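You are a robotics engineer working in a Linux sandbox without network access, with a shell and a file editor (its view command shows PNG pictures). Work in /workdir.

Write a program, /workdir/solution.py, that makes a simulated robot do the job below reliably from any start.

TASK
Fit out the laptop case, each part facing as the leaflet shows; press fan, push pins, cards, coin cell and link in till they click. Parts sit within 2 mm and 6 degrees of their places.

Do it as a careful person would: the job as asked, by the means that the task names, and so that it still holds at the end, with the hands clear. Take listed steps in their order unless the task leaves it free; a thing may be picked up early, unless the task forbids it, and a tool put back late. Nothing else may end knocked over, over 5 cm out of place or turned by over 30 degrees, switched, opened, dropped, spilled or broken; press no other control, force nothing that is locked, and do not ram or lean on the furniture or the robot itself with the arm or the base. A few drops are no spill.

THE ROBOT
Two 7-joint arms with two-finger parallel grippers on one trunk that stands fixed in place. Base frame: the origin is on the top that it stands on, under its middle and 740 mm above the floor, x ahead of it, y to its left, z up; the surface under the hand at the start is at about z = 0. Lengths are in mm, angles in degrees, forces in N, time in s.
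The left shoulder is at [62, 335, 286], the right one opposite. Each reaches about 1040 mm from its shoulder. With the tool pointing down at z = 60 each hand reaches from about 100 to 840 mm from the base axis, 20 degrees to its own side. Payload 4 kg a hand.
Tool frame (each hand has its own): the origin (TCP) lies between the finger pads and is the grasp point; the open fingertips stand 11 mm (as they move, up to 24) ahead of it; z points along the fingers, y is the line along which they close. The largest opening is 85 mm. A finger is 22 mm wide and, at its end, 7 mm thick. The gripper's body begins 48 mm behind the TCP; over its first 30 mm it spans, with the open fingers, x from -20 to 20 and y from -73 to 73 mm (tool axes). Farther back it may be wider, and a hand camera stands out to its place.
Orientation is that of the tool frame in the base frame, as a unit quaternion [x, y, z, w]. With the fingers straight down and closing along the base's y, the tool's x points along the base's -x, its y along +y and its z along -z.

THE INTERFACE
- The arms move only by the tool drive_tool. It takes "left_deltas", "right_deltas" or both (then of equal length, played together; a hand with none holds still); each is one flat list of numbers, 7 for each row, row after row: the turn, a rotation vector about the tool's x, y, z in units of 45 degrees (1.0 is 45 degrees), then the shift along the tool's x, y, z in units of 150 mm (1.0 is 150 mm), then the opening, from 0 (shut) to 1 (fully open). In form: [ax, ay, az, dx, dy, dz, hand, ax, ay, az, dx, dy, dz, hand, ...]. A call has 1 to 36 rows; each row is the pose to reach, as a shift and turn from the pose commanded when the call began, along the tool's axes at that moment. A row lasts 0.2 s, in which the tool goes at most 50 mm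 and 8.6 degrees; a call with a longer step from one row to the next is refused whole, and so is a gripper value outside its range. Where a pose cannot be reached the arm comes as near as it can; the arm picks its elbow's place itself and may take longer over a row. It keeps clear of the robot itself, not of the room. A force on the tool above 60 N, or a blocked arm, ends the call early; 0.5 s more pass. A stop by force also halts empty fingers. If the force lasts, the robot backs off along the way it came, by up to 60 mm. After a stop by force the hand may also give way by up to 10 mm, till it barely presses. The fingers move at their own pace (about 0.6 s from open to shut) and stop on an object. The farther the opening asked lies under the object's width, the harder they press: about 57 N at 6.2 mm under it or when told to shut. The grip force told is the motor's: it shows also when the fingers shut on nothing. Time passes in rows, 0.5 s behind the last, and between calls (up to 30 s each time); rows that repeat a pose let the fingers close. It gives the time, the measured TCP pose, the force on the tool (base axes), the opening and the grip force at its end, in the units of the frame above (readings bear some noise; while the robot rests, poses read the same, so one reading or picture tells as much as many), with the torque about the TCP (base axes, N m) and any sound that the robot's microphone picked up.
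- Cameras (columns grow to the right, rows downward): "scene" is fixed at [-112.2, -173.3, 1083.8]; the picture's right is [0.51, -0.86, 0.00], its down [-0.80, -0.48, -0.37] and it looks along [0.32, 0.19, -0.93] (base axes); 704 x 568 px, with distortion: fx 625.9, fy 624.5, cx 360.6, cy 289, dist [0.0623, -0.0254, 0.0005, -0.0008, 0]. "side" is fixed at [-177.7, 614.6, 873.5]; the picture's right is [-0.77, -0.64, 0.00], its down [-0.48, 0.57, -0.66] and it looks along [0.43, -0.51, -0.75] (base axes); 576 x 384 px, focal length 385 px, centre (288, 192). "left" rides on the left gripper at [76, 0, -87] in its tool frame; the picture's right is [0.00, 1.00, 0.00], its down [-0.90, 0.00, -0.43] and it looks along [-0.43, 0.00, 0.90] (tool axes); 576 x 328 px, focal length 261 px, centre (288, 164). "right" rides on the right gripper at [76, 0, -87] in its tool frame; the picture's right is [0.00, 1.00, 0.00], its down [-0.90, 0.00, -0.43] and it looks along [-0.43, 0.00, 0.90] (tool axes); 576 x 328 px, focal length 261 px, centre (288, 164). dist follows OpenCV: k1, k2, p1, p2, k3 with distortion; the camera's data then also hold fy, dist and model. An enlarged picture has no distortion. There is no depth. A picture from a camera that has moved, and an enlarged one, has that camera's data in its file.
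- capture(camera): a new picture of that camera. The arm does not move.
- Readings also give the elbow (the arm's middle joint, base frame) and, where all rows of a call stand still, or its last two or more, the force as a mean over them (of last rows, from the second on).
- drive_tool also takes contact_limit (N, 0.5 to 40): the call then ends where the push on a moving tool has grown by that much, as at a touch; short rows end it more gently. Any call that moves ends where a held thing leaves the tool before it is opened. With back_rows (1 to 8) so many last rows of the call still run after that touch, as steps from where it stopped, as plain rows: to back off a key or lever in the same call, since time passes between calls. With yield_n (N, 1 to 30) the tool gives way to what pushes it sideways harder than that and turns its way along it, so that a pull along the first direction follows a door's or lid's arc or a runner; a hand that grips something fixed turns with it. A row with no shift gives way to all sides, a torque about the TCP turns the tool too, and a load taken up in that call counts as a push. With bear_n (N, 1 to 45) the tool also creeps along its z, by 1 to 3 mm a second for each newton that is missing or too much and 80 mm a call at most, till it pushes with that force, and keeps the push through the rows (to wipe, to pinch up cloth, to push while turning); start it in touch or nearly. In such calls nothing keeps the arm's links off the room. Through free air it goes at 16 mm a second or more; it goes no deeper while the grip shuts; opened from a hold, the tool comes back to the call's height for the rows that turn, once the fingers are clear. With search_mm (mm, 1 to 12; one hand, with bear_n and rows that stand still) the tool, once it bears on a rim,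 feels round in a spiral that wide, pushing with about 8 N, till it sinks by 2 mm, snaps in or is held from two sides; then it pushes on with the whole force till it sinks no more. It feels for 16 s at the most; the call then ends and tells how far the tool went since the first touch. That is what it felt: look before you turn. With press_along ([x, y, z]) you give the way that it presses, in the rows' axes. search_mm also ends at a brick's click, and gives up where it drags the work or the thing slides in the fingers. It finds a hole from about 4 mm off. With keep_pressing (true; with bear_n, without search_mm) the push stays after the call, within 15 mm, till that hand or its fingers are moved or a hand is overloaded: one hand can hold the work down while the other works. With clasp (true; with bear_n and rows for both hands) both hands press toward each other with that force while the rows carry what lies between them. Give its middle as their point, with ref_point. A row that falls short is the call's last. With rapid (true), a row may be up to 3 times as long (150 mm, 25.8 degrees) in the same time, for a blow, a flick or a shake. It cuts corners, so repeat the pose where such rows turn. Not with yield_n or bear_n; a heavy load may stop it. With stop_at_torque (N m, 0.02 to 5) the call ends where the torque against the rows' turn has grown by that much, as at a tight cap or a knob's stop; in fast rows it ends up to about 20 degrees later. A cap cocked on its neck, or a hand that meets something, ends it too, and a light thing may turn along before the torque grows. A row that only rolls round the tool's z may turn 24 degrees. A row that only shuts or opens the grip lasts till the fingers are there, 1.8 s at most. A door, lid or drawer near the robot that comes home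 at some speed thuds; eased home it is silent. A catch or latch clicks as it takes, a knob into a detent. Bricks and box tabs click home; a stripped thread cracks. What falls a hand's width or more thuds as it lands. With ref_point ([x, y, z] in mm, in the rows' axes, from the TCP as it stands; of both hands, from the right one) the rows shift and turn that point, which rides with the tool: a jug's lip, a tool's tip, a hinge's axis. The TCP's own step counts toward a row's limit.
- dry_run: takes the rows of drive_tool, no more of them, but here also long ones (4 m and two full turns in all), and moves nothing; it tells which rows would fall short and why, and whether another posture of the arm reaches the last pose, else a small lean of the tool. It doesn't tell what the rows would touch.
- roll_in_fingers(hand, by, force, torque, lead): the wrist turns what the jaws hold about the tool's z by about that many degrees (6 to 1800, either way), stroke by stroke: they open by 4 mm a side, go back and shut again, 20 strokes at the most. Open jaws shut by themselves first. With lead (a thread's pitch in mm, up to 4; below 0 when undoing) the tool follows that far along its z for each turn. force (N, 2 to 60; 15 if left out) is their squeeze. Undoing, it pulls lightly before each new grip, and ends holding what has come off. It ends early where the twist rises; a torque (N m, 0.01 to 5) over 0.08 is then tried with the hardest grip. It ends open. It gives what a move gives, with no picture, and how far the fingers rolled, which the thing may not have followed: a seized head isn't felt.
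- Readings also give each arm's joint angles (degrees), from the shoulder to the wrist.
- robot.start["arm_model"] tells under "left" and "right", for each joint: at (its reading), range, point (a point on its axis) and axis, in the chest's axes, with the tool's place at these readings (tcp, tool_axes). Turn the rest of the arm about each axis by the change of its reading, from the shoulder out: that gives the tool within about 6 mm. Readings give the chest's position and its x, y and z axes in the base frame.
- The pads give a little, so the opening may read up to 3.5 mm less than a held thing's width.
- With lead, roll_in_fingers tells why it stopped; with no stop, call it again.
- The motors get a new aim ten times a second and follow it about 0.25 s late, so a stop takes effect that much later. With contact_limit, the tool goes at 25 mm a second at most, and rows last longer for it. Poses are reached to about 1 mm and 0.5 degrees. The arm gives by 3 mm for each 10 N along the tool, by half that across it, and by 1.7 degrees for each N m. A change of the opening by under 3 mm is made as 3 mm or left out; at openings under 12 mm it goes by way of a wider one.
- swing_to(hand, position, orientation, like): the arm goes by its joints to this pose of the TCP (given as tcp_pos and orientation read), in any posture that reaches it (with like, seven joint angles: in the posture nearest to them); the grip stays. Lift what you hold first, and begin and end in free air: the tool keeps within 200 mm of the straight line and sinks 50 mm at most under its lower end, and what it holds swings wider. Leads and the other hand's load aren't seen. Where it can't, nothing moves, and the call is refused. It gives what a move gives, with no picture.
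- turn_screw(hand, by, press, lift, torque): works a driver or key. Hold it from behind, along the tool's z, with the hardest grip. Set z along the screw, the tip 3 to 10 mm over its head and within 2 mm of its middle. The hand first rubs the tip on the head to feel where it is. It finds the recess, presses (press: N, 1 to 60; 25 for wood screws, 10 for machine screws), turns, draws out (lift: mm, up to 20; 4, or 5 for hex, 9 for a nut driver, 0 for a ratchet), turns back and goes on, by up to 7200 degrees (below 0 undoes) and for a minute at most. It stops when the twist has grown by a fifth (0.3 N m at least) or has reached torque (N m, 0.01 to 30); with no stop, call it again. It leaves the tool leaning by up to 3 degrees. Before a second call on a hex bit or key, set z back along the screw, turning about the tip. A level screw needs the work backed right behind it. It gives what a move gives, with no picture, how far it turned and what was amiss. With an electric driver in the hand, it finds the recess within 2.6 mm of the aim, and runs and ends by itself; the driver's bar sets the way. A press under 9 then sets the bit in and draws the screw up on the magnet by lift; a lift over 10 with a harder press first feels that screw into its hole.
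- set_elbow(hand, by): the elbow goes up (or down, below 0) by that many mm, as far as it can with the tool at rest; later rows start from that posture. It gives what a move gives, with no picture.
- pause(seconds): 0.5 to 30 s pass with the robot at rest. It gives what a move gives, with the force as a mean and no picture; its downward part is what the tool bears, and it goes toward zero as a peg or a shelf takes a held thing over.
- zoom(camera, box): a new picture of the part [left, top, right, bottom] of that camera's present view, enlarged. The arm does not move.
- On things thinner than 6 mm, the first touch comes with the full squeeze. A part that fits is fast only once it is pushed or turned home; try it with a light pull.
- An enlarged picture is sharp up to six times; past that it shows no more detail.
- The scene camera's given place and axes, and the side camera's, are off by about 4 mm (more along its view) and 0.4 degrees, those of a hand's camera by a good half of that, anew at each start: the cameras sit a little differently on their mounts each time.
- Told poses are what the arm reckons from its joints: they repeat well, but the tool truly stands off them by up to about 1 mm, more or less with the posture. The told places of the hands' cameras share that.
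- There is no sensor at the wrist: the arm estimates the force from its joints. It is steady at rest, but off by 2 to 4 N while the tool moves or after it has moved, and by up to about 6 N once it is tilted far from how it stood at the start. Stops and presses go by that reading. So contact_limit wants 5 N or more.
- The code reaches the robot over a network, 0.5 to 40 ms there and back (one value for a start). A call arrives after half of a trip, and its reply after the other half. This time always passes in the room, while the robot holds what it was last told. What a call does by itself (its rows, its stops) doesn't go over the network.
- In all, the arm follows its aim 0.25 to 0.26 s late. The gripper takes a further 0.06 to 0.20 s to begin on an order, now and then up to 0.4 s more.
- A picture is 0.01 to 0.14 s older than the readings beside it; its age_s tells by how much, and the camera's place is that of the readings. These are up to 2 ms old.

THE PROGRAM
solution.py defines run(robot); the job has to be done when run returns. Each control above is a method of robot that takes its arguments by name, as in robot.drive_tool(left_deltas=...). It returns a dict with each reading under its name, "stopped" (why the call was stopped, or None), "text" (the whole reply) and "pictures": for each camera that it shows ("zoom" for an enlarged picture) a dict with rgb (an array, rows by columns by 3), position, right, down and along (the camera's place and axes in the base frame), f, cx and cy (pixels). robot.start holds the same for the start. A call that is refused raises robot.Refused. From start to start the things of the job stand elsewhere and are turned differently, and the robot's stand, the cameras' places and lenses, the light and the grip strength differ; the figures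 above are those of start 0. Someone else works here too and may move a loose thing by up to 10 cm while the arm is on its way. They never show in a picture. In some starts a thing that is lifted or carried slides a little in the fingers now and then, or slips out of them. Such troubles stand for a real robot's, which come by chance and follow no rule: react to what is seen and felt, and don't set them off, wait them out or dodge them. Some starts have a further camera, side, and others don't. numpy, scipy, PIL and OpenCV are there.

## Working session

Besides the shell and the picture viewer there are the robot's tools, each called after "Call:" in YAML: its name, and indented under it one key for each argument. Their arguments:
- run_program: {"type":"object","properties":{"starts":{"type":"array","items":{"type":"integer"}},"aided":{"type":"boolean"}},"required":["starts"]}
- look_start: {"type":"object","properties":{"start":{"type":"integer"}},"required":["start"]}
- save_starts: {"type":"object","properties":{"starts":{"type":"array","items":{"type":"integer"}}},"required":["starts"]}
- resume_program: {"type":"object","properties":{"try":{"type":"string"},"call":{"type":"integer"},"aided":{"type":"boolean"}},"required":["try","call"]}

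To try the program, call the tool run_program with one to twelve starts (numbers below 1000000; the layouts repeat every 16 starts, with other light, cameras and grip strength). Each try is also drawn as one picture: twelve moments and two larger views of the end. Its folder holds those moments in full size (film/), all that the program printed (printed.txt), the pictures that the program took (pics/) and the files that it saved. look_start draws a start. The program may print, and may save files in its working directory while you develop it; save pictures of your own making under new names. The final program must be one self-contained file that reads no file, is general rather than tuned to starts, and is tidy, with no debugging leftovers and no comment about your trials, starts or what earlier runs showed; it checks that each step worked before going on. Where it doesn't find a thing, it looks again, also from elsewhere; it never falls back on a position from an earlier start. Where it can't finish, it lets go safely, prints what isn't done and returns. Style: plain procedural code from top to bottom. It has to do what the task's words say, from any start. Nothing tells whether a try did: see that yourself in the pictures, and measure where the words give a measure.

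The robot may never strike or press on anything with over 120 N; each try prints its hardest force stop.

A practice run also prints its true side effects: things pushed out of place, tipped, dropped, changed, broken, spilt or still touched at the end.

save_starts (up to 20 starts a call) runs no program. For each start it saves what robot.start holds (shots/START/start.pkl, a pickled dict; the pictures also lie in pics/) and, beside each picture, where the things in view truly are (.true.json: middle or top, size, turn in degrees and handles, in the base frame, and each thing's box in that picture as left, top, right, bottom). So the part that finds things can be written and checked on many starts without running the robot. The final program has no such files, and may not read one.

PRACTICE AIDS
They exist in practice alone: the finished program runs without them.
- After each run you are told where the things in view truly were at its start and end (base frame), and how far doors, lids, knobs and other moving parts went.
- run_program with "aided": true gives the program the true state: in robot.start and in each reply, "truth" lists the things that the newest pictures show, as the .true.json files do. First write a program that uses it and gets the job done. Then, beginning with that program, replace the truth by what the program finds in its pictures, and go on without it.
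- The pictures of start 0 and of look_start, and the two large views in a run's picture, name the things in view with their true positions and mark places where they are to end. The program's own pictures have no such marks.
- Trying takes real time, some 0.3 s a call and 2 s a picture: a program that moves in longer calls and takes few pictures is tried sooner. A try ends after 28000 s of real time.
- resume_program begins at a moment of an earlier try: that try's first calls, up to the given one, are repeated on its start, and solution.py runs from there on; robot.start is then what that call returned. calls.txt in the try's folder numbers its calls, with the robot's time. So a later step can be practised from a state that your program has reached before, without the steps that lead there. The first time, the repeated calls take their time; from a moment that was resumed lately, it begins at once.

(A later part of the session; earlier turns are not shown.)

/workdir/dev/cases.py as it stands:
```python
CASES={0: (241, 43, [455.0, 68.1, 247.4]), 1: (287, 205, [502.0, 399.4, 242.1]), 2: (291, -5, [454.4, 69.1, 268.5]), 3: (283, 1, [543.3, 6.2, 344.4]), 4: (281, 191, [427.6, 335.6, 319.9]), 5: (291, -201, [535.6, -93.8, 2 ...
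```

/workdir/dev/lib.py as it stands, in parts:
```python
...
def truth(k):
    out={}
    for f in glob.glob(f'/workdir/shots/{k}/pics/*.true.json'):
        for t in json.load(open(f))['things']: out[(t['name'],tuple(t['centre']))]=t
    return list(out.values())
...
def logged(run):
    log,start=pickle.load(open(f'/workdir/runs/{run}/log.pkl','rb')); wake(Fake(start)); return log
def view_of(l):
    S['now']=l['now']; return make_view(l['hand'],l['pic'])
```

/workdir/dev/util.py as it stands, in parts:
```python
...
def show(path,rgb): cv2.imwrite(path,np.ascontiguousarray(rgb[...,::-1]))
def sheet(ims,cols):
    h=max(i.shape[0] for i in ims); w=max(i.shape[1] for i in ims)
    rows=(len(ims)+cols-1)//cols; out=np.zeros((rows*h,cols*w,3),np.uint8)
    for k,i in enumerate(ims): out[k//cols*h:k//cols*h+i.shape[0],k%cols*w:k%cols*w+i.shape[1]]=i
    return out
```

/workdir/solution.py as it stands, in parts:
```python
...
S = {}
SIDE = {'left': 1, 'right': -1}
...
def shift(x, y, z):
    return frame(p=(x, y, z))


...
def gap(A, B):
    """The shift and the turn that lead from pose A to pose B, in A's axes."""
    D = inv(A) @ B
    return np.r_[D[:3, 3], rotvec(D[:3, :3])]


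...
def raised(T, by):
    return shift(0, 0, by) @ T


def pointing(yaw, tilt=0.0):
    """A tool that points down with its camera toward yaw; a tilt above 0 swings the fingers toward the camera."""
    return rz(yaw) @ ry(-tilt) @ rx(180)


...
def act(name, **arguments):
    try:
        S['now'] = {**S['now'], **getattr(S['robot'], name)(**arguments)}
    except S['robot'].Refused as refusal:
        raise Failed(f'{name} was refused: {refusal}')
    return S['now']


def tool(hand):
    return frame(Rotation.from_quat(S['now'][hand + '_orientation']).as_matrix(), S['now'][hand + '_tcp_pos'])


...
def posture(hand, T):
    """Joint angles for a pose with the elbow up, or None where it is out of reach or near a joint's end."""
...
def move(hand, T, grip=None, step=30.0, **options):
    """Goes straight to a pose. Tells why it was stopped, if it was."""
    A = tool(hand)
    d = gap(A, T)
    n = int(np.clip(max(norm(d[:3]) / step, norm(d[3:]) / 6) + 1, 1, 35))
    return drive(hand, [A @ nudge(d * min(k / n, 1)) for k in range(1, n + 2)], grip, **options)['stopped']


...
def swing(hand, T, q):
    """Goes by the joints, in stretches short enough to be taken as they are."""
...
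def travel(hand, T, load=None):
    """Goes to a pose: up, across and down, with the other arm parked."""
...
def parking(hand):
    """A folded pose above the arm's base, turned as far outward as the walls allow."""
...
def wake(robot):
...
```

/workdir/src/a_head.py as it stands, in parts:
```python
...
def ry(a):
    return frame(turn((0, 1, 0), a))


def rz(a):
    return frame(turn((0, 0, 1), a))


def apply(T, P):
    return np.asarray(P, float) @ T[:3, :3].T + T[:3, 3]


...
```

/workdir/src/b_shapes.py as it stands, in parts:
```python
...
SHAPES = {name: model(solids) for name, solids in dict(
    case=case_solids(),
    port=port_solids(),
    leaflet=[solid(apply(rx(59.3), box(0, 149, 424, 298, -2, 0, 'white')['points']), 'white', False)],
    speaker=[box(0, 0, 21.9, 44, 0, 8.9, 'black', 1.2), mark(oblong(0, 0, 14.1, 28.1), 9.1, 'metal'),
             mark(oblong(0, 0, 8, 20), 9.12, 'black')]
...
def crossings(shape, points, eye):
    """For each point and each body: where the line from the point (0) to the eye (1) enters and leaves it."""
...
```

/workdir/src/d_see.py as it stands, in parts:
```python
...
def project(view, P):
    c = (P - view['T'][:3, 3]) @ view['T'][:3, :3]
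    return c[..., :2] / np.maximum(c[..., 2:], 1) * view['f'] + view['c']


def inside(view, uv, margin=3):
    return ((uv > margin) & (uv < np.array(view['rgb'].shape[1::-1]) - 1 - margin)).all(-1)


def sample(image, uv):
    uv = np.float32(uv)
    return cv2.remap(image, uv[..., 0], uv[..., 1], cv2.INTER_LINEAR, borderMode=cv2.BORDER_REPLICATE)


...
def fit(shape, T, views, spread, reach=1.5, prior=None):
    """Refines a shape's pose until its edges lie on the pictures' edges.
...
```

View /workdir/start0/pics/000_scene.png

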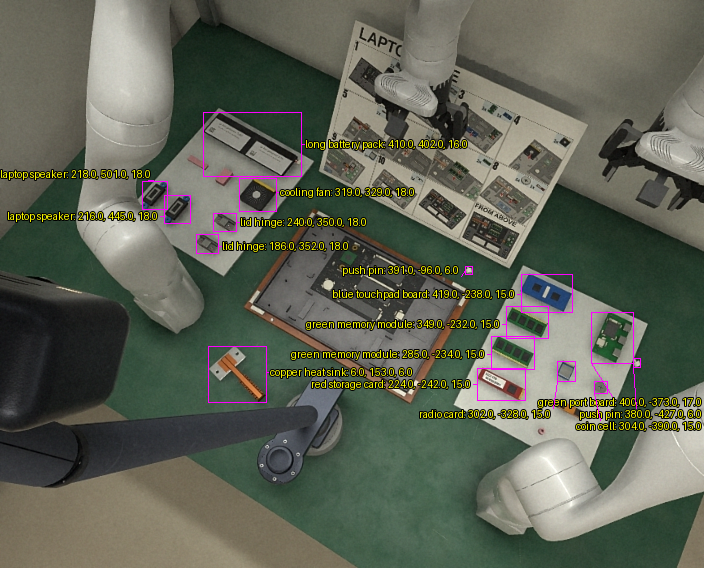

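```bash
cd /workdir; cat > dev/v1.py <<'E'
exec(open('/workdir/dev/lib.py').read())
L=logged(sys.argv[1])
ims=[l['pic']['rgb'] for l in L if l['tag']=='wide' or l['tag'][0]=='over']
print([i.shape for i in ims])
show('/tmp/a.png',sheet(ims,3))
E
python3 dev/v1.py 010_start4; ls runs/010_start4; cat shots/4/pics/000_scene.true.json | head -c 1500
```

```text
[(328, 576, 3), (328, 576, 3), (328, 576, 3), (328, 576, 3), (328, 576, 3), (328, 576, 3), (328, 576, 3), (328, 576, 3), (328, 576, 3), (328, 576, 3)]
calls.txt
film
film.png
log.pkl
pics
printed.txt
solution.py
{"time_s": 0.0, "things": [{"name": "blue touchpad board", "centre": [412.0, -126.0, 15.0], "size": [84.0, 40.0, 3.0], "yaw": -95.0, "tilt": 0, "foot_top_z": [13.0, 16.0], "box": [365, 190, 401, 208]}, {"name": "long battery pack", "centre": [328.0, 546.0, 16.0], "size": [208.0, 54.0, 6.0], "yaw": -103.0, "tilt": 0, "foot_top_z": [13.0, 19.0], "box": [80, 330, 208, 397]}, {"name": "laptop speaker", "centre": [158.0, 680.0, 18.0], "size": [22.0, 68.0, 9.0], "yaw": -103.0, "tilt": 0, "foot_top_z": [13.0, 22.0], "box": [113, 453, 138, 491]}, {"name": "lid hinge", "centre": [151.0, 528.0, 18.0], "size": [40.0, 19.0, 9.0], "yaw": -103.0, "tilt": 0, "foot_top_z": [13.0, 22.0], "box": [206, 400, 234, 422]}, {"name": "laptop speaker", "centre": [145.0, 625.0, 18.0], "size": [22.0, 68.0, 9.0], "yaw": -103.0, "tilt": 0, "foot_top_z": [13.0, 22.0], "box": [153, 435, 178, 471]}, {"name": "lid hinge", "centre": [98.0, 540.0, 18.0], "size": [40.0, 19.0, 9.0], "yaw": -103.0, "tilt": 0, "foot_top_z": [13.0, 22.0], "box": [219, 424, 249, 447]}, {"name": "copper heat sink", "centre": [270.0, 637.0, 15.0], "size": [108.0, 60.0, 12.0], "yaw": -105.0, "tilt": 17, "foot_top_z": [-1.0, 30.0], "box": [77, 387, 154, 431]}, {"name": "green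 port board", "centre": [378.0, -258.0, 17.0], "size": [44.0, 84.0, 7.0], "yaw": -95.0, "tilt": 0, "foot_top_z": [13.0, 20.0], "box": [411, 175, 447, 194]}, {"name": "cooling fan", "centre": [225.0, 492.0, 18.0], "size": [52.0, 52.0, 9.0], "yaw": -103.0, "tilt": 0, "
```

View /tmp/a.png

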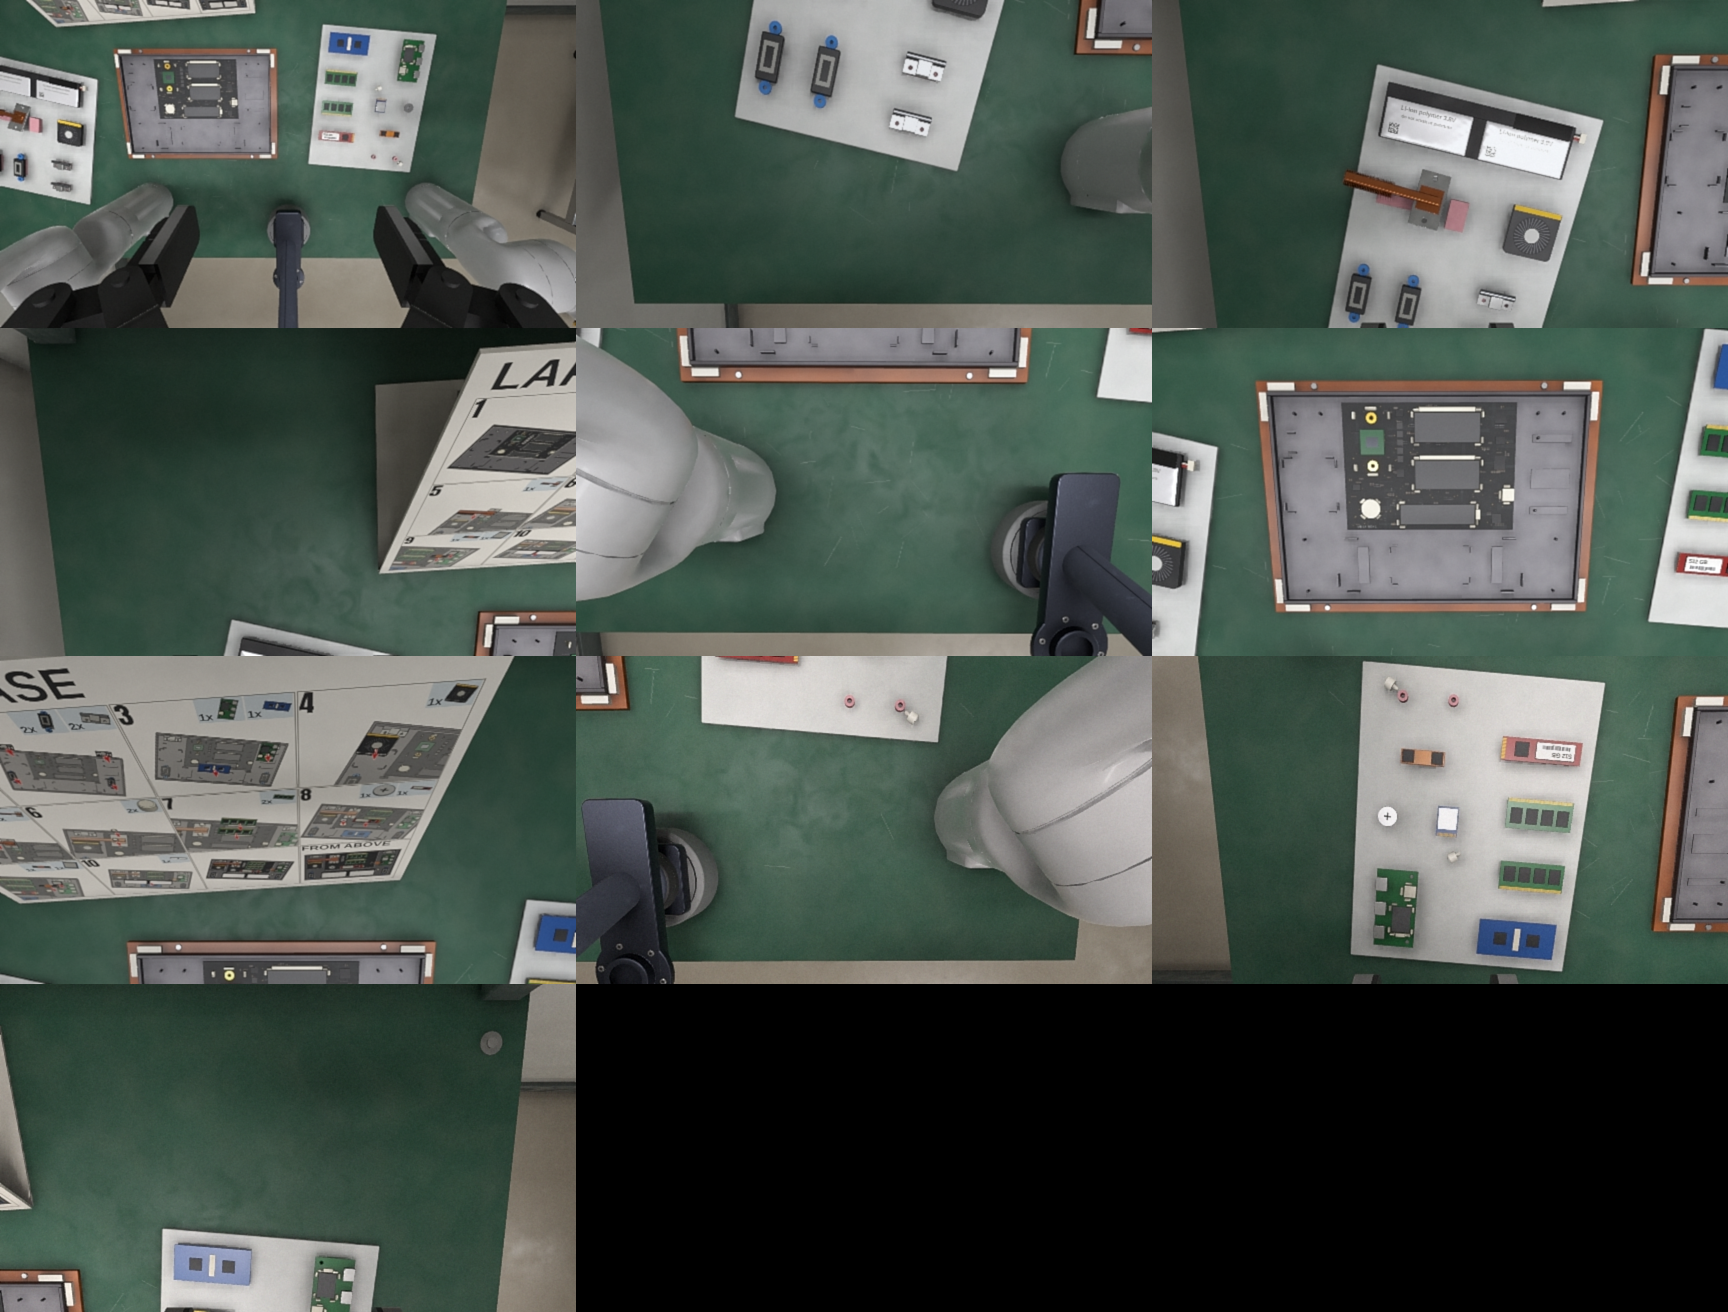

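```bash
cd /workdir; cat > dev/v2.py <<'E'
exec(open('/workdir/dev/lib.py').read())
for k in range(16):
    out={}
    for kk in (k,k+16):
        for t in truth(kk):
            if 'pin' in t['name'] or 'sink' in t['name']: out[(t['name'][-4:],tuple(int(v) for v in t['centre']),int(t['yaw']),int(t['tilt']))]=1
    print(k,CASES[k][:2],*sorted(out))
print({t['name']:t['size'] for t in truth(4)+truth(0)})
E
python3 dev/v2.py
```

```text
0 (241, 43) (' pin', (380, -427, 6), -64, 100) (' pin', (391, -96, 6), 44, 90) ('sink', (6, 153, 6), 76, 6)
1 (287, 205) (' pin', (437, -259, 6), 41, 90) (' pin', (494, -294, 6), -26, 90) ('sink', (250, 592, 16), -78, 0)
2 (291, -5) (' pin', (39, -162, 6), -133, 90) (' pin', (553, -472, 6), 79, 90) ('sink', (390, 467, 12), -85, 2)
3 (283, 1) (' pin', (271, -531, 6), -57, 90) (' pin', (438, -189, 6), 107, 90) ('sink', (30, 149, 6), 99, 6)
4 (281, 191) (' pin', (156, -256, 12), 54, 90) (' pin', (322, -194, 12), 116, 90) ('sink', (270, 637, 15), -105, 17)
5 (291, -201) (' pin', (490, -386, 6), 110, 90) (' pin', (532, -433, 6), 109, 90) ('sink', (256, 193, 16), -92, 0)
6 (289, 107) (' pin', (231, -288, 12), -165, 90) (' pin', (464, -415, 6), -111, 90) ('sink', (330, 504, 16), -94, 0)
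7 (277, 107) (' pin', (119, -160, 6), -30, 90) (' pin', (329, -414, 6), -141, 90) ('sink', (129, 622, 6), -166, 6)
8 (289, -205) (' pin', (174, -648, 12), 98, 90) (' pin', (576, -640, 6), -122, 90) ('sink', (357, 247, 16), -89, 10)
9 (295, 193) (' pin', (207, -344, 6), -146, 90) (' pin', (494, -264, 6), 19, 90) ('sink', (327, 614, 16), -78, 0)
10 (239, 201) (' pin', (129, -221, 7), 133, 180) ('sink', (507, 533, 6), 81, 6)
11 (225, 49) (' pin', (43, -212, 6), -59, 90) (' pin', (296, -302, 12), 6, 90) ('sink', (303, 472, 16), -81, 0)
12 (291, 99) (' pin', (139, -32, 6), -9, 90) (' pin', (439, -13, 6), -32, 90) ('sink', (142, 599, 6), -17, 6) ('sink', (143, 599, 6), -17, 6)
13 (303, -197) (' pin', (121, -580, 6), -86, 90) (' pin', (438, -713, 6), -7, 90) (' pin', (439, -713, 6), -7, 90) ('sink', (253, 177, 16), -95, 0)
14 (281, 201) (' pin', (125, -37, 6), 20, 90) (' pin', (210, -193, 12), -117, 90) ('sink', (296, 598, 16), -78, 0)
15 (279, -201) (' pin', (340, -404, 6), 81, 90) (' pin', (520, -555, 6), 103, 90) ('sink', (390, 208, 16), -93, 0)
{'blue touchpad board': [84.0, 40.0, 3.0], 'long battery pack': [208.0, 54.0, 6.0], 'laptop speaker': [22.0, 68.0, 9.0], 'lid hinge': [40.0, 19.0, 9.0], 'copper heat sink': [108.0, 60.0, 12.0], 'green port board': [44.0, 84.0, 7.0], 'cooling fan': [52.0, 52.0, 9.0], 'push pin': [11.0, 11.0, 14.0], 'green memory module': [68.0, 30.0, 4.0], 'red storage card': [80.0, 22.0, 4.0], 'coin cell': [20.0, 20.0, 3.0], 'radio card': [22.0, 30.0, 4.0]}
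```

```bash
cd /workdir; cat dev/t2.py; head -c 2500 runs/011_start3/printed.txt; python3 - <<'E'
exec(open('/workdir/dev/lib.py').read())
print({t['name']:t['size'] for k in range(16) for t in truth(k)})
E
```

```text
def run(robot):
    np.set_printoptions(precision=2,suppress=True)
    wake(robot)
    for hand in SIDE:
        T=tool(hand); move(hand, raised(T, max(400-T[2,3],0)))
    for hand in sorted(SIDE, key=lambda h: -SIDE[h]*tool(h)[1,3]):
        T=parking(hand); swing(hand,T,posture(hand,T))
    h='right'
    def rep(tag,T):
        a=gap(T,tool(h)); v=zoom(h,(288,200),100); b=gap(T,v['T']@inv(CAMERA)); act('pause',seconds=1); c=gap(T,tool(h)); v=zoom(h,(288,200),100); d=gap(T,v['T']@inv(CAMERA))
        print(tag,a[:3],b,c[:3],d)
    T=shift(130,-40,70)@pointing(90)
    travel(h,T); rep('travel',T)
    move(h,T); rep('again',T)
    for d in ((0.5,0,0),(0,0.3,0),(0,0,-10),(3,0,0)):
        T=shift(*d)@T; move(h,T); rep(d,T)
    for o in (20,):
      for tilt in (0,15,-15,30,45,-45):
        T=shift(130,-60,0)@pointing(90,tilt)@shift(0,0,-tip_z(o)); 
        move(h,raised(T,14+11*np.sin(np.radians(abs(tilt)))),o)
        z0=tool(h)[2,3]
        s=move(h,raised(T,-3),step=0.8,contact_limit=5); r=S['now']
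        act('pause',seconds=.6)
        print(tilt,opening(h),'tipz',apply(tool(h),(0,0,tip_z(opening(h))))[2].round(2),s,r[h+'_contact_force'],S['now'][h+'_contact_force'])
        if tilt==0: print(r['text'])
        move(h,raised(tool(h),25))
travel [-0.1  0.   0.2] [-0.56  0.65 -0.33  0.24 -0.17 -0.  ] [ 0.   0.2 -0.1] [-0.4   0.83 -0.68  0.26 -0.14  0.06]
again [ 0.   0.2 -0.1] [-0.41  0.82 -0.59  0.26 -0.14  0.06] [ 0.   0.2 -0.1] [-0.41  0.83 -0.59  0.26 -0.14  0.06]
(0.5, 0, 0) [ 0.1 -0.4  0. ] [-0.39  0.32 -0.73 -0.19 -0.32  0.05] [ 0.1 -0.4 -0.1] [-0.39  0.32 -0.73 -0.19 -0.32  0.05]
(0, 0.3, 0) [-0.3 -0.2  0. ] [-0.68  0.33 -0.36  0.25 -0.12 -0.46] [-0.2 -0.3 -0.1] [-0.59  0.34 -0.47  0.25 -0.12 -0.46]
(0, 0, -10) [-0.4  0.4  0.9] [-1.03  1.24  0.42 -0.21 -0.28  0.06] [-0.3  0.5  0.8] [-0.78  1.26  0.37 -0.22 -0.25  0.05]
(3, 0, 0) [ 0.3  0.1 -0.4] [-0.2   0.42 -0.98  0.08  0.39  0.05] [ 0.3  0.  -0.4] [-0.1   0.35 -0.98  0.06  0.39  0.04]
0 20.5 tipz -0.31 stopped in row 20 (right hand): the force on the tool changed by as much as was asked; the commanded pose now lies on the row's line, as far along as the tool got [-1.0, 0.1, 0.1] [-0.7, 0.6, -0.3]
clock: 46.2
left_tcp_pos: [246.8, 297.6, 455.6]
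left_orientation: [0.996, -0.088, 0.0, -0.002]
left_contact_force: [-0.7, 0.3, -0.1]
left_wrist_torque: [-0.05, -0.28, -0.07]
left_opening: 85.1
left_gripper_force: 0.0
left_joint angles: [9.3, -16.0, -0.4, 92.2, 0.2, 103.8, 0.5]
left_elbow: [-53.1, 353.9, 689.9]
right_tcp_pos: [130.0, -60.1, 24.0]
right_orientation: [0.705, 0.71, -0.002, -0.001]
right_contact_force: [-1.0, 0.1, 0.1]
right_wrist_torque: [0.05, 0.04, -0.08]
right_opening: 20.5
right_gripper_force: 0.0
right_joint angles: [74.3, 32.0, -0.9, 137.6, 1.8, 10.7, 13.6]
right_elbow: [125.7, -117.0, 643.0]
right joints allow a turn about the tool's z of: [260.0, -240.0]
chest position: [-0.0, -0.1, 286.0]
chest axes: [[1.0, 0.0, 0.0], [0.0, 1.0, 0.0], [0.0, 0.0, 1.0]]
stopped in row 20 (right hand): the force on the tool changed by as much as was asked; the commanded pose now lies on the row's line, as far along as the tool got
15 20.5 tipz 1.84 stopped in row 7 (right hand): the force on the tool changed by as much as was asked; the commanded pose now lies on the row's line, as far along as the tool got [1.5, 9.4, 6.7] [-1.3, -0.1, 1.6]
-15 20.5 tipz 2.7 stopped in row 20 (right hand): the force on the tool changed by as much as was asked; the commanded pose now lies on the row's line, as far along as the tool got [-0.9, -2.0, 1.2] [-0.9, -2.0, 1.2]
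30 20.5 tipz 20.25 None [1.0, -0.4, 0.1] [1.4, 0.2, 0.4]
45 20.5 tipz 44.14 None [1.6, 0.7, 0.4] [1.6, 0.7, 0.4]
-45 20.5 tipz 7.86 stopped in row 20 (right hand): the force on the tool c{'blue touchpad board': [84.0, 40.0, 3.0], 'long battery pack': [208.0, 54.0, 6.0], 'laptop speaker': [22.0, 68.0, 9.0], 'lid hinge': [40.0, 19.0, 9.0], 'copper heat sink': [108.0, 60.0, 12.0], 'green port board': [44.0, 84.0, 7.0], 'cooling fan': [52.0, 52.0, 9.0], 'push pin': [11.0, 11.0, 14.0], 'green memory module': [68.0, 30.0, 4.0], 'red storage card': [80.0, 22.0, 4.0], 'coin cell': [20.0, 20.0, 3.0], 'radio card': [22.0, 30.0, 4.0], 'orange link connector': [44.0, 14.0, 6.0]}
```

```bash
cd /workdir; cat > dev/t3.py <<'E'
def run(robot):
    np.set_printoptions(precision=2,suppress=True)
    wake(robot)
    for hand in SIDE:
        T=tool(hand); move(hand, raised(T, max(400-T[2,3],0)))
    for hand in sorted(SIDE, key=lambda h: -SIDE[h]*tool(h)[1,3]):
        T=parking(hand); swing(hand,T,posture(hand,T))
    h='right'
    T=shift(280,0,90)@pointing(40)
    travel(h,T)
    aim=tool(h)
    def go(d,n=2,hold=1,**o):
        nonlocal aim
        new=shift(*d)@aim
        g=gap(aim,new)
        rows=[float(v) for k in range(1,n+hold+1) for v in (0,0,0,*(g[:3]*min(k/n,1)/150),0.5)]
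        act('drive_tool',right_deltas=rows,**o)
        aim=new; e=gap(aim,tool(h))
        print(d,n,hold,o and 'c' or '',(tool(h)[:3,3]-aim[:3,3]).round(1),e[3:].round(1),np.array(S['now'][h+'_contact_force']))
    for d in [(0,0,0),(.5,0,0),(.5,0,0),(.5,0,0),(0,.3,0),(0,-.3,0),(0,0,-10),(0,0,10),(0,0,-10),(0,0,10),(3,0,0),(-3,0,0)]: go(d)
    for d in [(0,0,-10),(0,0,10),(0,0,-10),(0,0,10)]: go(d,10,3)
    for d in [(0,0,-10),(0,0,10),(0,0,-10),(0,0,10)]: go(d,10,1,contact_limit=8)
    for d in [(0,0,-1),(0,0,-1),(0,0,-1),(.2,0,0),(.2,0,0),(.2,0,0),(0,0,0)]: go(d,1,4)
E
cat src/*.py dev/t3.py > solution.py
```

```text
(no output)
```

Call:
run_program:
  starts: [3]
  aided: true

```text
start 3: the program ran to its end; ended at 73 s after 35 calls; force stops 0; side effects: none; picture: runs/012_start3/film.png
truly, at the start (base frame, mm): blue touchpad board middle [484.0, -294.0, 15.0], turned -87.0 degrees; long battery pack middle [456.0, 366.0, 16.0], turned -91.0 degrees; laptop speaker middle [261.0, 462.0, 18.0], turned -91.0 degrees; lid hinge middle [286.0, 311.0, 18.0], turned -91.0 degrees; laptop speaker middle [260.0, 406.0, 18.0], turned -91.0 degrees; lid hinge middle [232.0, 312.0, 18.0], turned -91.0 degrees; copper heat sink middle [30.0, 149.0, 6.0], turned 99.0 degrees; green port board middle [467.0, -429.0, 17.0], turned -87.0 degrees; cooling fan middle [367.0, 292.0, 18.0], turned -91.0 degrees; push pin middle [438.0, -189.0, 6.0], turned 107.0 degrees; green memory module middle [414.0, -290.0, 15.0], turned -87.0 degrees; green memory module middle [351.0, -293.0, 15.0], turned 93.0 degrees; red storage card middle [289.0, -301.0, 15.0], turned -87.0 degrees; coin cell middle [372.0, -448.0, 15.0], turned -87.0 degrees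; radio card middle [369.0, -386.0, 15.0], turned -87.0 degrees; orange link connector middle [310.0, -419.0, 16.0], turned -87.0 degrees
truly, at the end (base frame, mm): blue touchpad board middle [484.0, -294.0, 15.0], turned -87.0 degrees; long battery pack middle [456.0, 366.0, 16.0], turned -91.0 degrees; laptop speaker middle [261.0, 462.0, 18.0], turned -91.0 degrees; lid hinge middle [286.0, 311.0, 18.0], turned -91.0 degrees; laptop speaker middle [260.0, 406.0, 18.0], turned -91.0 degrees; lid hinge middle [232.0, 312.0, 18.0], turned -91.0 degrees; copper heat sink middle [30.0, 149.0, 6.0], turned 99.0 degrees; green port board middle [467.0, -429.0, 17.0], turned -87.0 degrees; cooling fan middle [367.0, 292.0, 18.0], turned -91.0 degrees; push pin middle [438.0, -189.0, 6.0], turned 107.0 degrees; push pin middle [271.0, -531.0, 6.0], turned -57.0 degrees; green memory module middle [414.0, -290.0, 15.0], turned -87.0 degrees; green memory module middle [351.0, -293.0, 15.0], turned 93.0 degrees; red storage card middle [289.0, -301.0, 15.0], turned -87.0 degrees; coin cell middle [372.0, -448.0, 15.0], turned -87.0 degrees; radio card middle [369.0, -386.0, 15.0], turned -87.0 degrees
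(0, 0, 0) 2 1  [ 0.2 -0.2  0.1] [ 0.  0. -0.] [ 1.4 -0.3  0.4]
(0.5, 0, 0) 2 1  [ 0.5 -0.5 -0.2] [ 0.  0. -0.] [1.5 1.5 0.9]
(0.5, 0, 0) 2 1  [-0.1 -0.5 -0.2] [ 0.  0. -0.] [1.5 1.5 0.8]
(0.5, 0, 0) 2 1  [-0.6 -0.5 -0.2] [ 0.  0. -0.] [1.5 1.5 0.8]
(0, 0.3, 0) 2 1  [ 0.  -0.4 -0.1] [ 0.  0. -0.] [-0.3  0.6  2.5]
(0, -0.3, 0) 2 1  [ 0.  -0.1  0. ] [ 0.  0. -0.] [-0.3  0.6  2.5]
(0, 0, -10) 2 1  [ 0.  -0.3 -0.4] [ 0.  0. -0.] [-0.5  0.4  1.7]
(0, 0, 10) 2 1  [ 0.4 -0.2  0. ] [ 0.  0. -0.] [-1.   1.6 -0.3]
(0, 0, -10) 2 1  [ 0.1 -0.4  0. ] [ 0.  0. -0.] [0.6 1.6 0.4]
(0, 0, 10) 2 1  [ 0.1 -0.1  0.4] [ 0.  0. -0.] [0.  0.3 0. ]
(3, 0, 0) 2 1  [ 0.  -0.6  0. ] [ 0.  0. -0.] [0.5 0.8 0.6]
(-3, 0, 0) 2 1  [ 0.1 -0.5  0.2] [ 0.  0. -0.] [1.7 1.2 0.7]
(0, 0, -10) 10 3  [ 0.4 -0.5  0.5] [ 0.  0. -0.] [ 0.2 -0.1  1.4]
(0, 0, 10) 10 3  [ 0.5 -0.6  0.3] [ 0.  0. -0.] [-0.1 -0.4  0.9]
(0, 0, -10) 10 3  [ 0.5 -0.2  0.1] [ 0.  0. -0.] [ 0.4 -0.2  0.8]
(0, 0, 10) 10 3  [ 0.5 -0.3  0.2] [ 0.  0. -0.] [-0.3 -0.4  0.7]
(0, 0, -10) 10 1 c [ 0.1 -0.7  0.2] [ 0.  0. -0.] [0.9 0.5 2.2]
(0, 0, 10) 10 1 c [ 0.5 -0.6  0.5] [ 0.  0. -0.] [-1.5 -1.1 -0.7]
(0, 0, -10) 10 1 c [ 0.3 -0.5 -0.6] [ 0.  0. -0.] [-0.3  0.8  1. ]
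(0, 0, 10) 10 1 c [ 0.4 -0.4  0.1] [ 0.  0. -0.] [ 0.1 -1.4  0.1]
(0, 0, -1) 1 4  [ 0.4 -0.4 -0.1] [ 0.  0. -0.] [0.  0.1 1.1]
(0, 0, -1) 1 4  [ 0.4 -0.4 -0.1] [ 0.  0. -0.] [ 0.7 -0.6 -0.5]
(0, 0, -1) 1 4  [ 0.6 -0.4 -0.1] [ 0.  0. -0.] [ 1.9  0.5 -0.4]
(0.2, 0, 0) 1 4  [ 0.4 -0.4 -0.1] [ 0.  0. -0.] [ 1.9  0.5 -0.4]
(0.2, 0, 0) 1 4  [ 0.2 -0.4 -0.1] [ 0.  0. -0.] [ 1.8  0.5 -0.4]
(0.2, 0, 0) 1 4  [ 0.  -0.4 -0.1] [ 0.  0. -0.] [ 1.9  0.5 -0.4]
(0, 0, 0) 1 4  [ 0.  -0.4 -0.1] [ 0.  0. -0.] [ 1.9  0.5 -0.4]
```

```bash
cd /workdir; cat >> dev/lib.py <<'E'
NAMES={'blue touchpad board':'touchpad','long battery pack':'battery','laptop speaker':'speaker','lid hinge':'hinge','copper heat sink':'sink','green port board':'port','cooling fan':'fan','push pin':'pin','green memory module':'memory','red storage card':'storage','coin cell':'coin','radio card':'radio','orange link connector':'link'}
def true_pose(t):
    n=NAMES[t['name']]; P=SHAPES[n]['points']; mid=(P.min(0)+P.max(0))/2
    R=rz(t['yaw'])
    if n=='pin': R=R@ry(t['tilt'])
    T=shift(*t['centre'])@R@shift(*-mid)
    if n not in('pin','sink'): T[2,3]=13
    return n,T
def layout(k):
    out=[]
    for kk in range(k%16,48,16):
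        for t in (truth(kk) if os.path.isdir(f'/workdir/shots/{kk}') else []):
            n,T=true_pose(t)
            if not any(m==n and norm(T[:2,3]-U[:2,3])<5 for m,U in out): out.append((n,T))
    return out
import os
E
cat > /tmp/add.py <<'E'
def rays(view, uv):
    return np.concatenate([(uv - view['c']) / view['f'], np.ones_like(uv[..., :1])], -1) @ view['T'][:3, :3].T


def ground(view, uv, z):
    """Where the pixels' rays meet the level z."""
    eye, along = view['T'][:3, 3], rays(view, np.asarray(uv, float))
    return eye + along * (z - eye[2]) / np.minimum(along[..., 2:], -0.05)


def tints(shape, T, view):
    """For each colour of a shape: the colour that the picture has there, and how many samples tell it."""
    outline, eye = project(view, apply(T, shape['points'])), view['T'][:3, 3]
    uv = np.mgrid[0:1:24j, 0:1:24j].reshape(2, -1).T * np.ptp(outline, axis=0) + outline.min(0)
    enter, leave = crossings(shape, apply(inv(T), eye + rays(view, uv) * 1.3 * norm(T[:3, 3] - eye)), apply(inv(T), eye))
    names = np.array([s['colour'] for s in shape['solids']])[np.where(enter < leave, leave, 0).argmax(1)]
    hit, rgb = (enter < leave).any(1) & inside(view, uv), sample(view['rgb'], uv[None])[0]
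    return {name: (np.median(rgb[hit & (names == name)], axis=0), (hit & (names == name)).sum()) for name in set(names[hit])}
E
cat > dev/v3.py <<'E'
exec(open('/workdir/dev/lib.py').read()); exec(open('/tmp/add.py').read())
st={}; sh={}
for k in (0,2,3,4,10):
    L=logged(f'010_start{k}'); V=[(l['hand'],view_of(l)) for l in L if l['tag'][0]=='over']
    W={}
    for h in SIDE:
        px=np.concatenate([v['rgb'][::4,::4].reshape(-1,3) for hh,v in V if hh==h]); b=px[px.min(1)>np.percentile(px.min(1),88)]; W[h]=np.median(b,0)
        g=px[(px[:,1]>1.25*px[:,0])]; print(k,h,W[h],np.median(g,0)/W[h],[round(v['grain'],1) for hh,v in V if hh==h])
    for n,T in layout(k):
        for h,v in V:
            if inside(v,project(v,apply(T,SHAPES[n]['points']))).all():
                U,s=fit(SHAPES[n],T,[v],(4,4,1,2,2,3) if n not in('pin','sink') else (4,4,4,20,20,20),3); sh.setdefault(n,[]).append(round(s[0],2))
                if s[0]>.5:
                    for c,(rgb,m) in tints(SHAPES[n],U,v).items():
                        if m>12: st.setdefault((c,n),[]).append(rgb/W[h])
for n in sh: print(n,*sh[n])
for key in sorted(st):
    a=np.array(st[key]); y=a.mean(1); f=np.c_[y,(a[:,0]-a[:,1])/(y+.2),(a[:,2]-a[:,1])/(y+.2)]
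    print(*key,len(a),f.min(0),np.median(f,0),f.max(0))
E
python3 dev/v3.py
```

```text
0 left [171.6  181.85 173.35] [0.29 0.42 0.36] [np.float32(0.4), np.float32(0.6), np.float32(0.5), np.float32(0.5), np.float32(0.6), np.float32(0.7)]
0 right [194.73 193.5  181.48] [0.27 0.38 0.32] [np.float32(0.7), np.float32(0.9), np.float32(0.8)]
2 left [223.16 217.2  210.46] [0.24 0.35 0.29] [np.float32(0.9), np.float32(1.0), np.float32(0.9)]
2 right [212.07 216.57 212.64] [0.31 0.45 0.38] [np.float32(0.9), np.float32(1.0), np.float32(1.2), np.float32(0.9), np.float32(0.9), np.float32(0.8)]
3 left [168.98 165.72 157.61] [0.3  0.44 0.38] [np.float32(0.6), np.float32(0.6), np.float32(0.5), np.float32(0.6), np.float32(0.7), np.float32(0.8)]
3 right [170.59 175.42 175.7 ] [0.28 0.41 0.35] [np.float32(0.9), np.float32(1.0), np.float32(1.0)]Traceback (most recent call last):
  File "/workdir/dev/v3.py", line 9, in <module>
    for n,T in layout(k):
               ~~~~~~^^^
  File "<string>", line 51, in layout
  File "<string>", line 41, in true_pose
KeyError: 'leaflet'
```

```bash
cd /workdir; sed -i "s/^            n,T=true_pose(t)/            if t['name'] not in NAMES: continue\n            n,T=true_pose(t)/" dev/lib.py; sed -i 's/print(k,h,W.*$/pass/' dev/v3.py; python3 dev/v3.py; python3 - <<'E'
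exec(open('/workdir/dev/lib.py').read())
for k in range(36):
    for t in truth(k):
        if t['name'] not in NAMES: print(k,{a:b for a,b in t.items() if a!='box'})
E
```

```text
touchpad 0.96 0.66 0.94 0.99 0.96 0.99
battery 0.88 0.69 0.86 0.83 0.83
speaker 0.98 0.98 0.98 1.0 0.58 0.61 0.98 0.98 0.98 0.99 0.98
hinge 0.91 0.92 0.91 0.89 0.87 0.76 0.84 0.79 0.9 0.84 0.69 0.85
sink 0.85 0.79 0.63 0.81 0.84
port 0.79 0.71 0.88 0.87 0.82
fan 0.95 0.87 0.89 0.92 0.87
pin 0.64 0.0 0.41 0.0 0.59 0.92 0.48 0.12 0.0 0.0 0.0 0.51 0.0 0.19 0.62 0.0 0.0 0.92 0.51 0.5
memory 0.52 0.63 0.62 0.5 0.52 0.52 0.66 0.58 0.97 0.93 0.98 0.97 0.91 0.95 0.97 0.98
storage 0.66 0.36 0.98 0.92 0.84
coin 0.47 0.43 0.74 0.96 0.74
radio 0.61 0.57 0.96 0.7 0.93
link 0.99 0.81
black battery 5 [ 0.3  -0.02 -0.  ] [0.3  0.01 0.01] [0.37 0.04 0.02]
black fan 5 [ 0.37 -0.01 -0.  ] [0.42 0.   0.02] [0.55 0.03 0.02]
black link 2 [ 0.33  0.03 -0.03] [ 0.39  0.04 -0.01] [ 0.44  0.04 -0.  ]
black speaker 11 [ 0.29 -0.03 -0.01] [ 0.34 -0.    0.02] [0.42 0.02 0.03]
blue radio 5 [ 0.55 -0.07  0.03] [ 0.69 -0.01  0.07] [ 0.82 -0.    0.16]
blue speaker 11 [ 0.44 -0.28  0.22] [ 0.51 -0.24  0.3 ] [ 0.58 -0.21  0.35]
blue touchpad 6 [ 0.43 -0.22  0.17] [ 0.72 -0.08  0.22] [ 0.84 -0.05  0.42]
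dark coin 3 [ 0.65 -0.01  0.01] [ 0.71 -0.01  0.01] [0.86 0.01 0.02]
dark hinge 12 [ 0.62 -0.02  0.02] [ 0.68 -0.01  0.03] [ 0.89 -0.    0.05]
dark memory 16 [ 0.28 -0.13 -0.06] [ 0.38 -0.03 -0.02] [0.58 0.02 0.02]
dark port 5 [ 0.33 -0.01 -0.01] [ 0.45 -0.    0.01] [0.49 0.01 0.02]
dark storage 4 [ 0.42  0.01 -0.01] [0.48 0.04 0.02] [0.55 0.12 0.02]
dark touchpad 6 [ 0.27 -0.03  0.01] [ 0.41 -0.01  0.06] [0.49 0.01 0.08]
green memory 16 [ 0.33 -0.46 -0.36] [ 0.5  -0.22 -0.2 ] [ 0.94 -0.08 -0.09]
green port 5 [ 0.29 -0.31 -0.23] [ 0.47 -0.21 -0.15] [ 0.57 -0.17 -0.13]
hole hinge 12 [ 0.72 -0.01  0.  ] [0.9  0.04 0.03] [1.31 0.06 0.06]
metal battery 5 [ 1.07 -0.02  0.02] [ 1.25 -0.01  0.02] [1.43 0.01 0.04]
metal coin 3 [ 0.74 -0.01  0.01] [ 0.96 -0.    0.01] [ 1.17 -0.    0.02]
metal fan 5 [ 0.98 -0.02  0.  ] [ 1.07 -0.01  0.01] [ 1.09 -0.    0.01]
metal hinge 12 [ 0.93 -0.04  0.  ] [ 1.18 -0.01  0.03] [1.37 0.   0.06]
metal port 5 [ 0.61 -0.02 -0.02] [ 1.01 -0.01 -0.  ] [ 1.13 -0.    0.01]
metal radio 5 [ 0.98 -0.03  0.01] [ 1.12 -0.01  0.02] [1.21 0.   0.04]
metal sink 5 [ 0.55 -0.   -0.02] [ 0.68  0.   -0.  ] [0.84 0.06 0.  ]
metal speaker 11 [ 0.27 -0.01 -0.02] [ 0.57 -0.   -0.  ] [0.68 0.01 0.01]
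orange link 2 [ 0.62  0.14 -0.22] [ 0.74  0.23 -0.16] [ 0.85  0.31 -0.1 ]
orange sink 5 [ 0.34  0.43 -0.27] [ 0.45  0.43 -0.25] [ 0.56  0.46 -0.24]
red storage 4 [ 0.71  0.13 -0.01] [0.78 0.18 0.  ] [0.9  0.25 0.01]
white pin 8 [ 0.51 -0.05 -0.06] [ 0.83 -0.   -0.02] [1.09 0.01 0.02]
white port 5 [ 0.61 -0.03 -0.08] [ 0.81 -0.02 -0.06] [ 0.86 -0.   -0.05]
white storage 4 [ 1.03 -0.    0.  ] [1.06 0.02 0.02] [1.08 0.02 0.03]
white touchpad 6 [ 0.91 -0.01 -0.01] [1.01 0.   0.  ] [1.12 0.01 0.01]
yellow fan 5 [ 0.75  0.06 -0.6 ] [ 0.78  0.15 -0.56] [ 0.84  0.16 -0.47]
yellow memory 16 [ 0.36 -0.44 -0.38] [ 0.73  0.02 -0.25] [0.97 0.08 0.01]
yellow radio 5 [ 0.54 -0.05 -0.14] [ 0.74  0.06 -0.11] [0.79 0.09 0.22]
yellow storage 3 [ 0.81  0.18 -0.25] [ 0.85  0.19 -0.24] [ 0.85  0.2  -0.19]
35 {'name': 'leaflet', 'centre': [583.0, 1.0, 133.0], 'size': [420.0, 193.0, 265.0], 'yaw': -90.0, 'tilt': 0, 'foot_top_z': [0.0, 265.0]}
```

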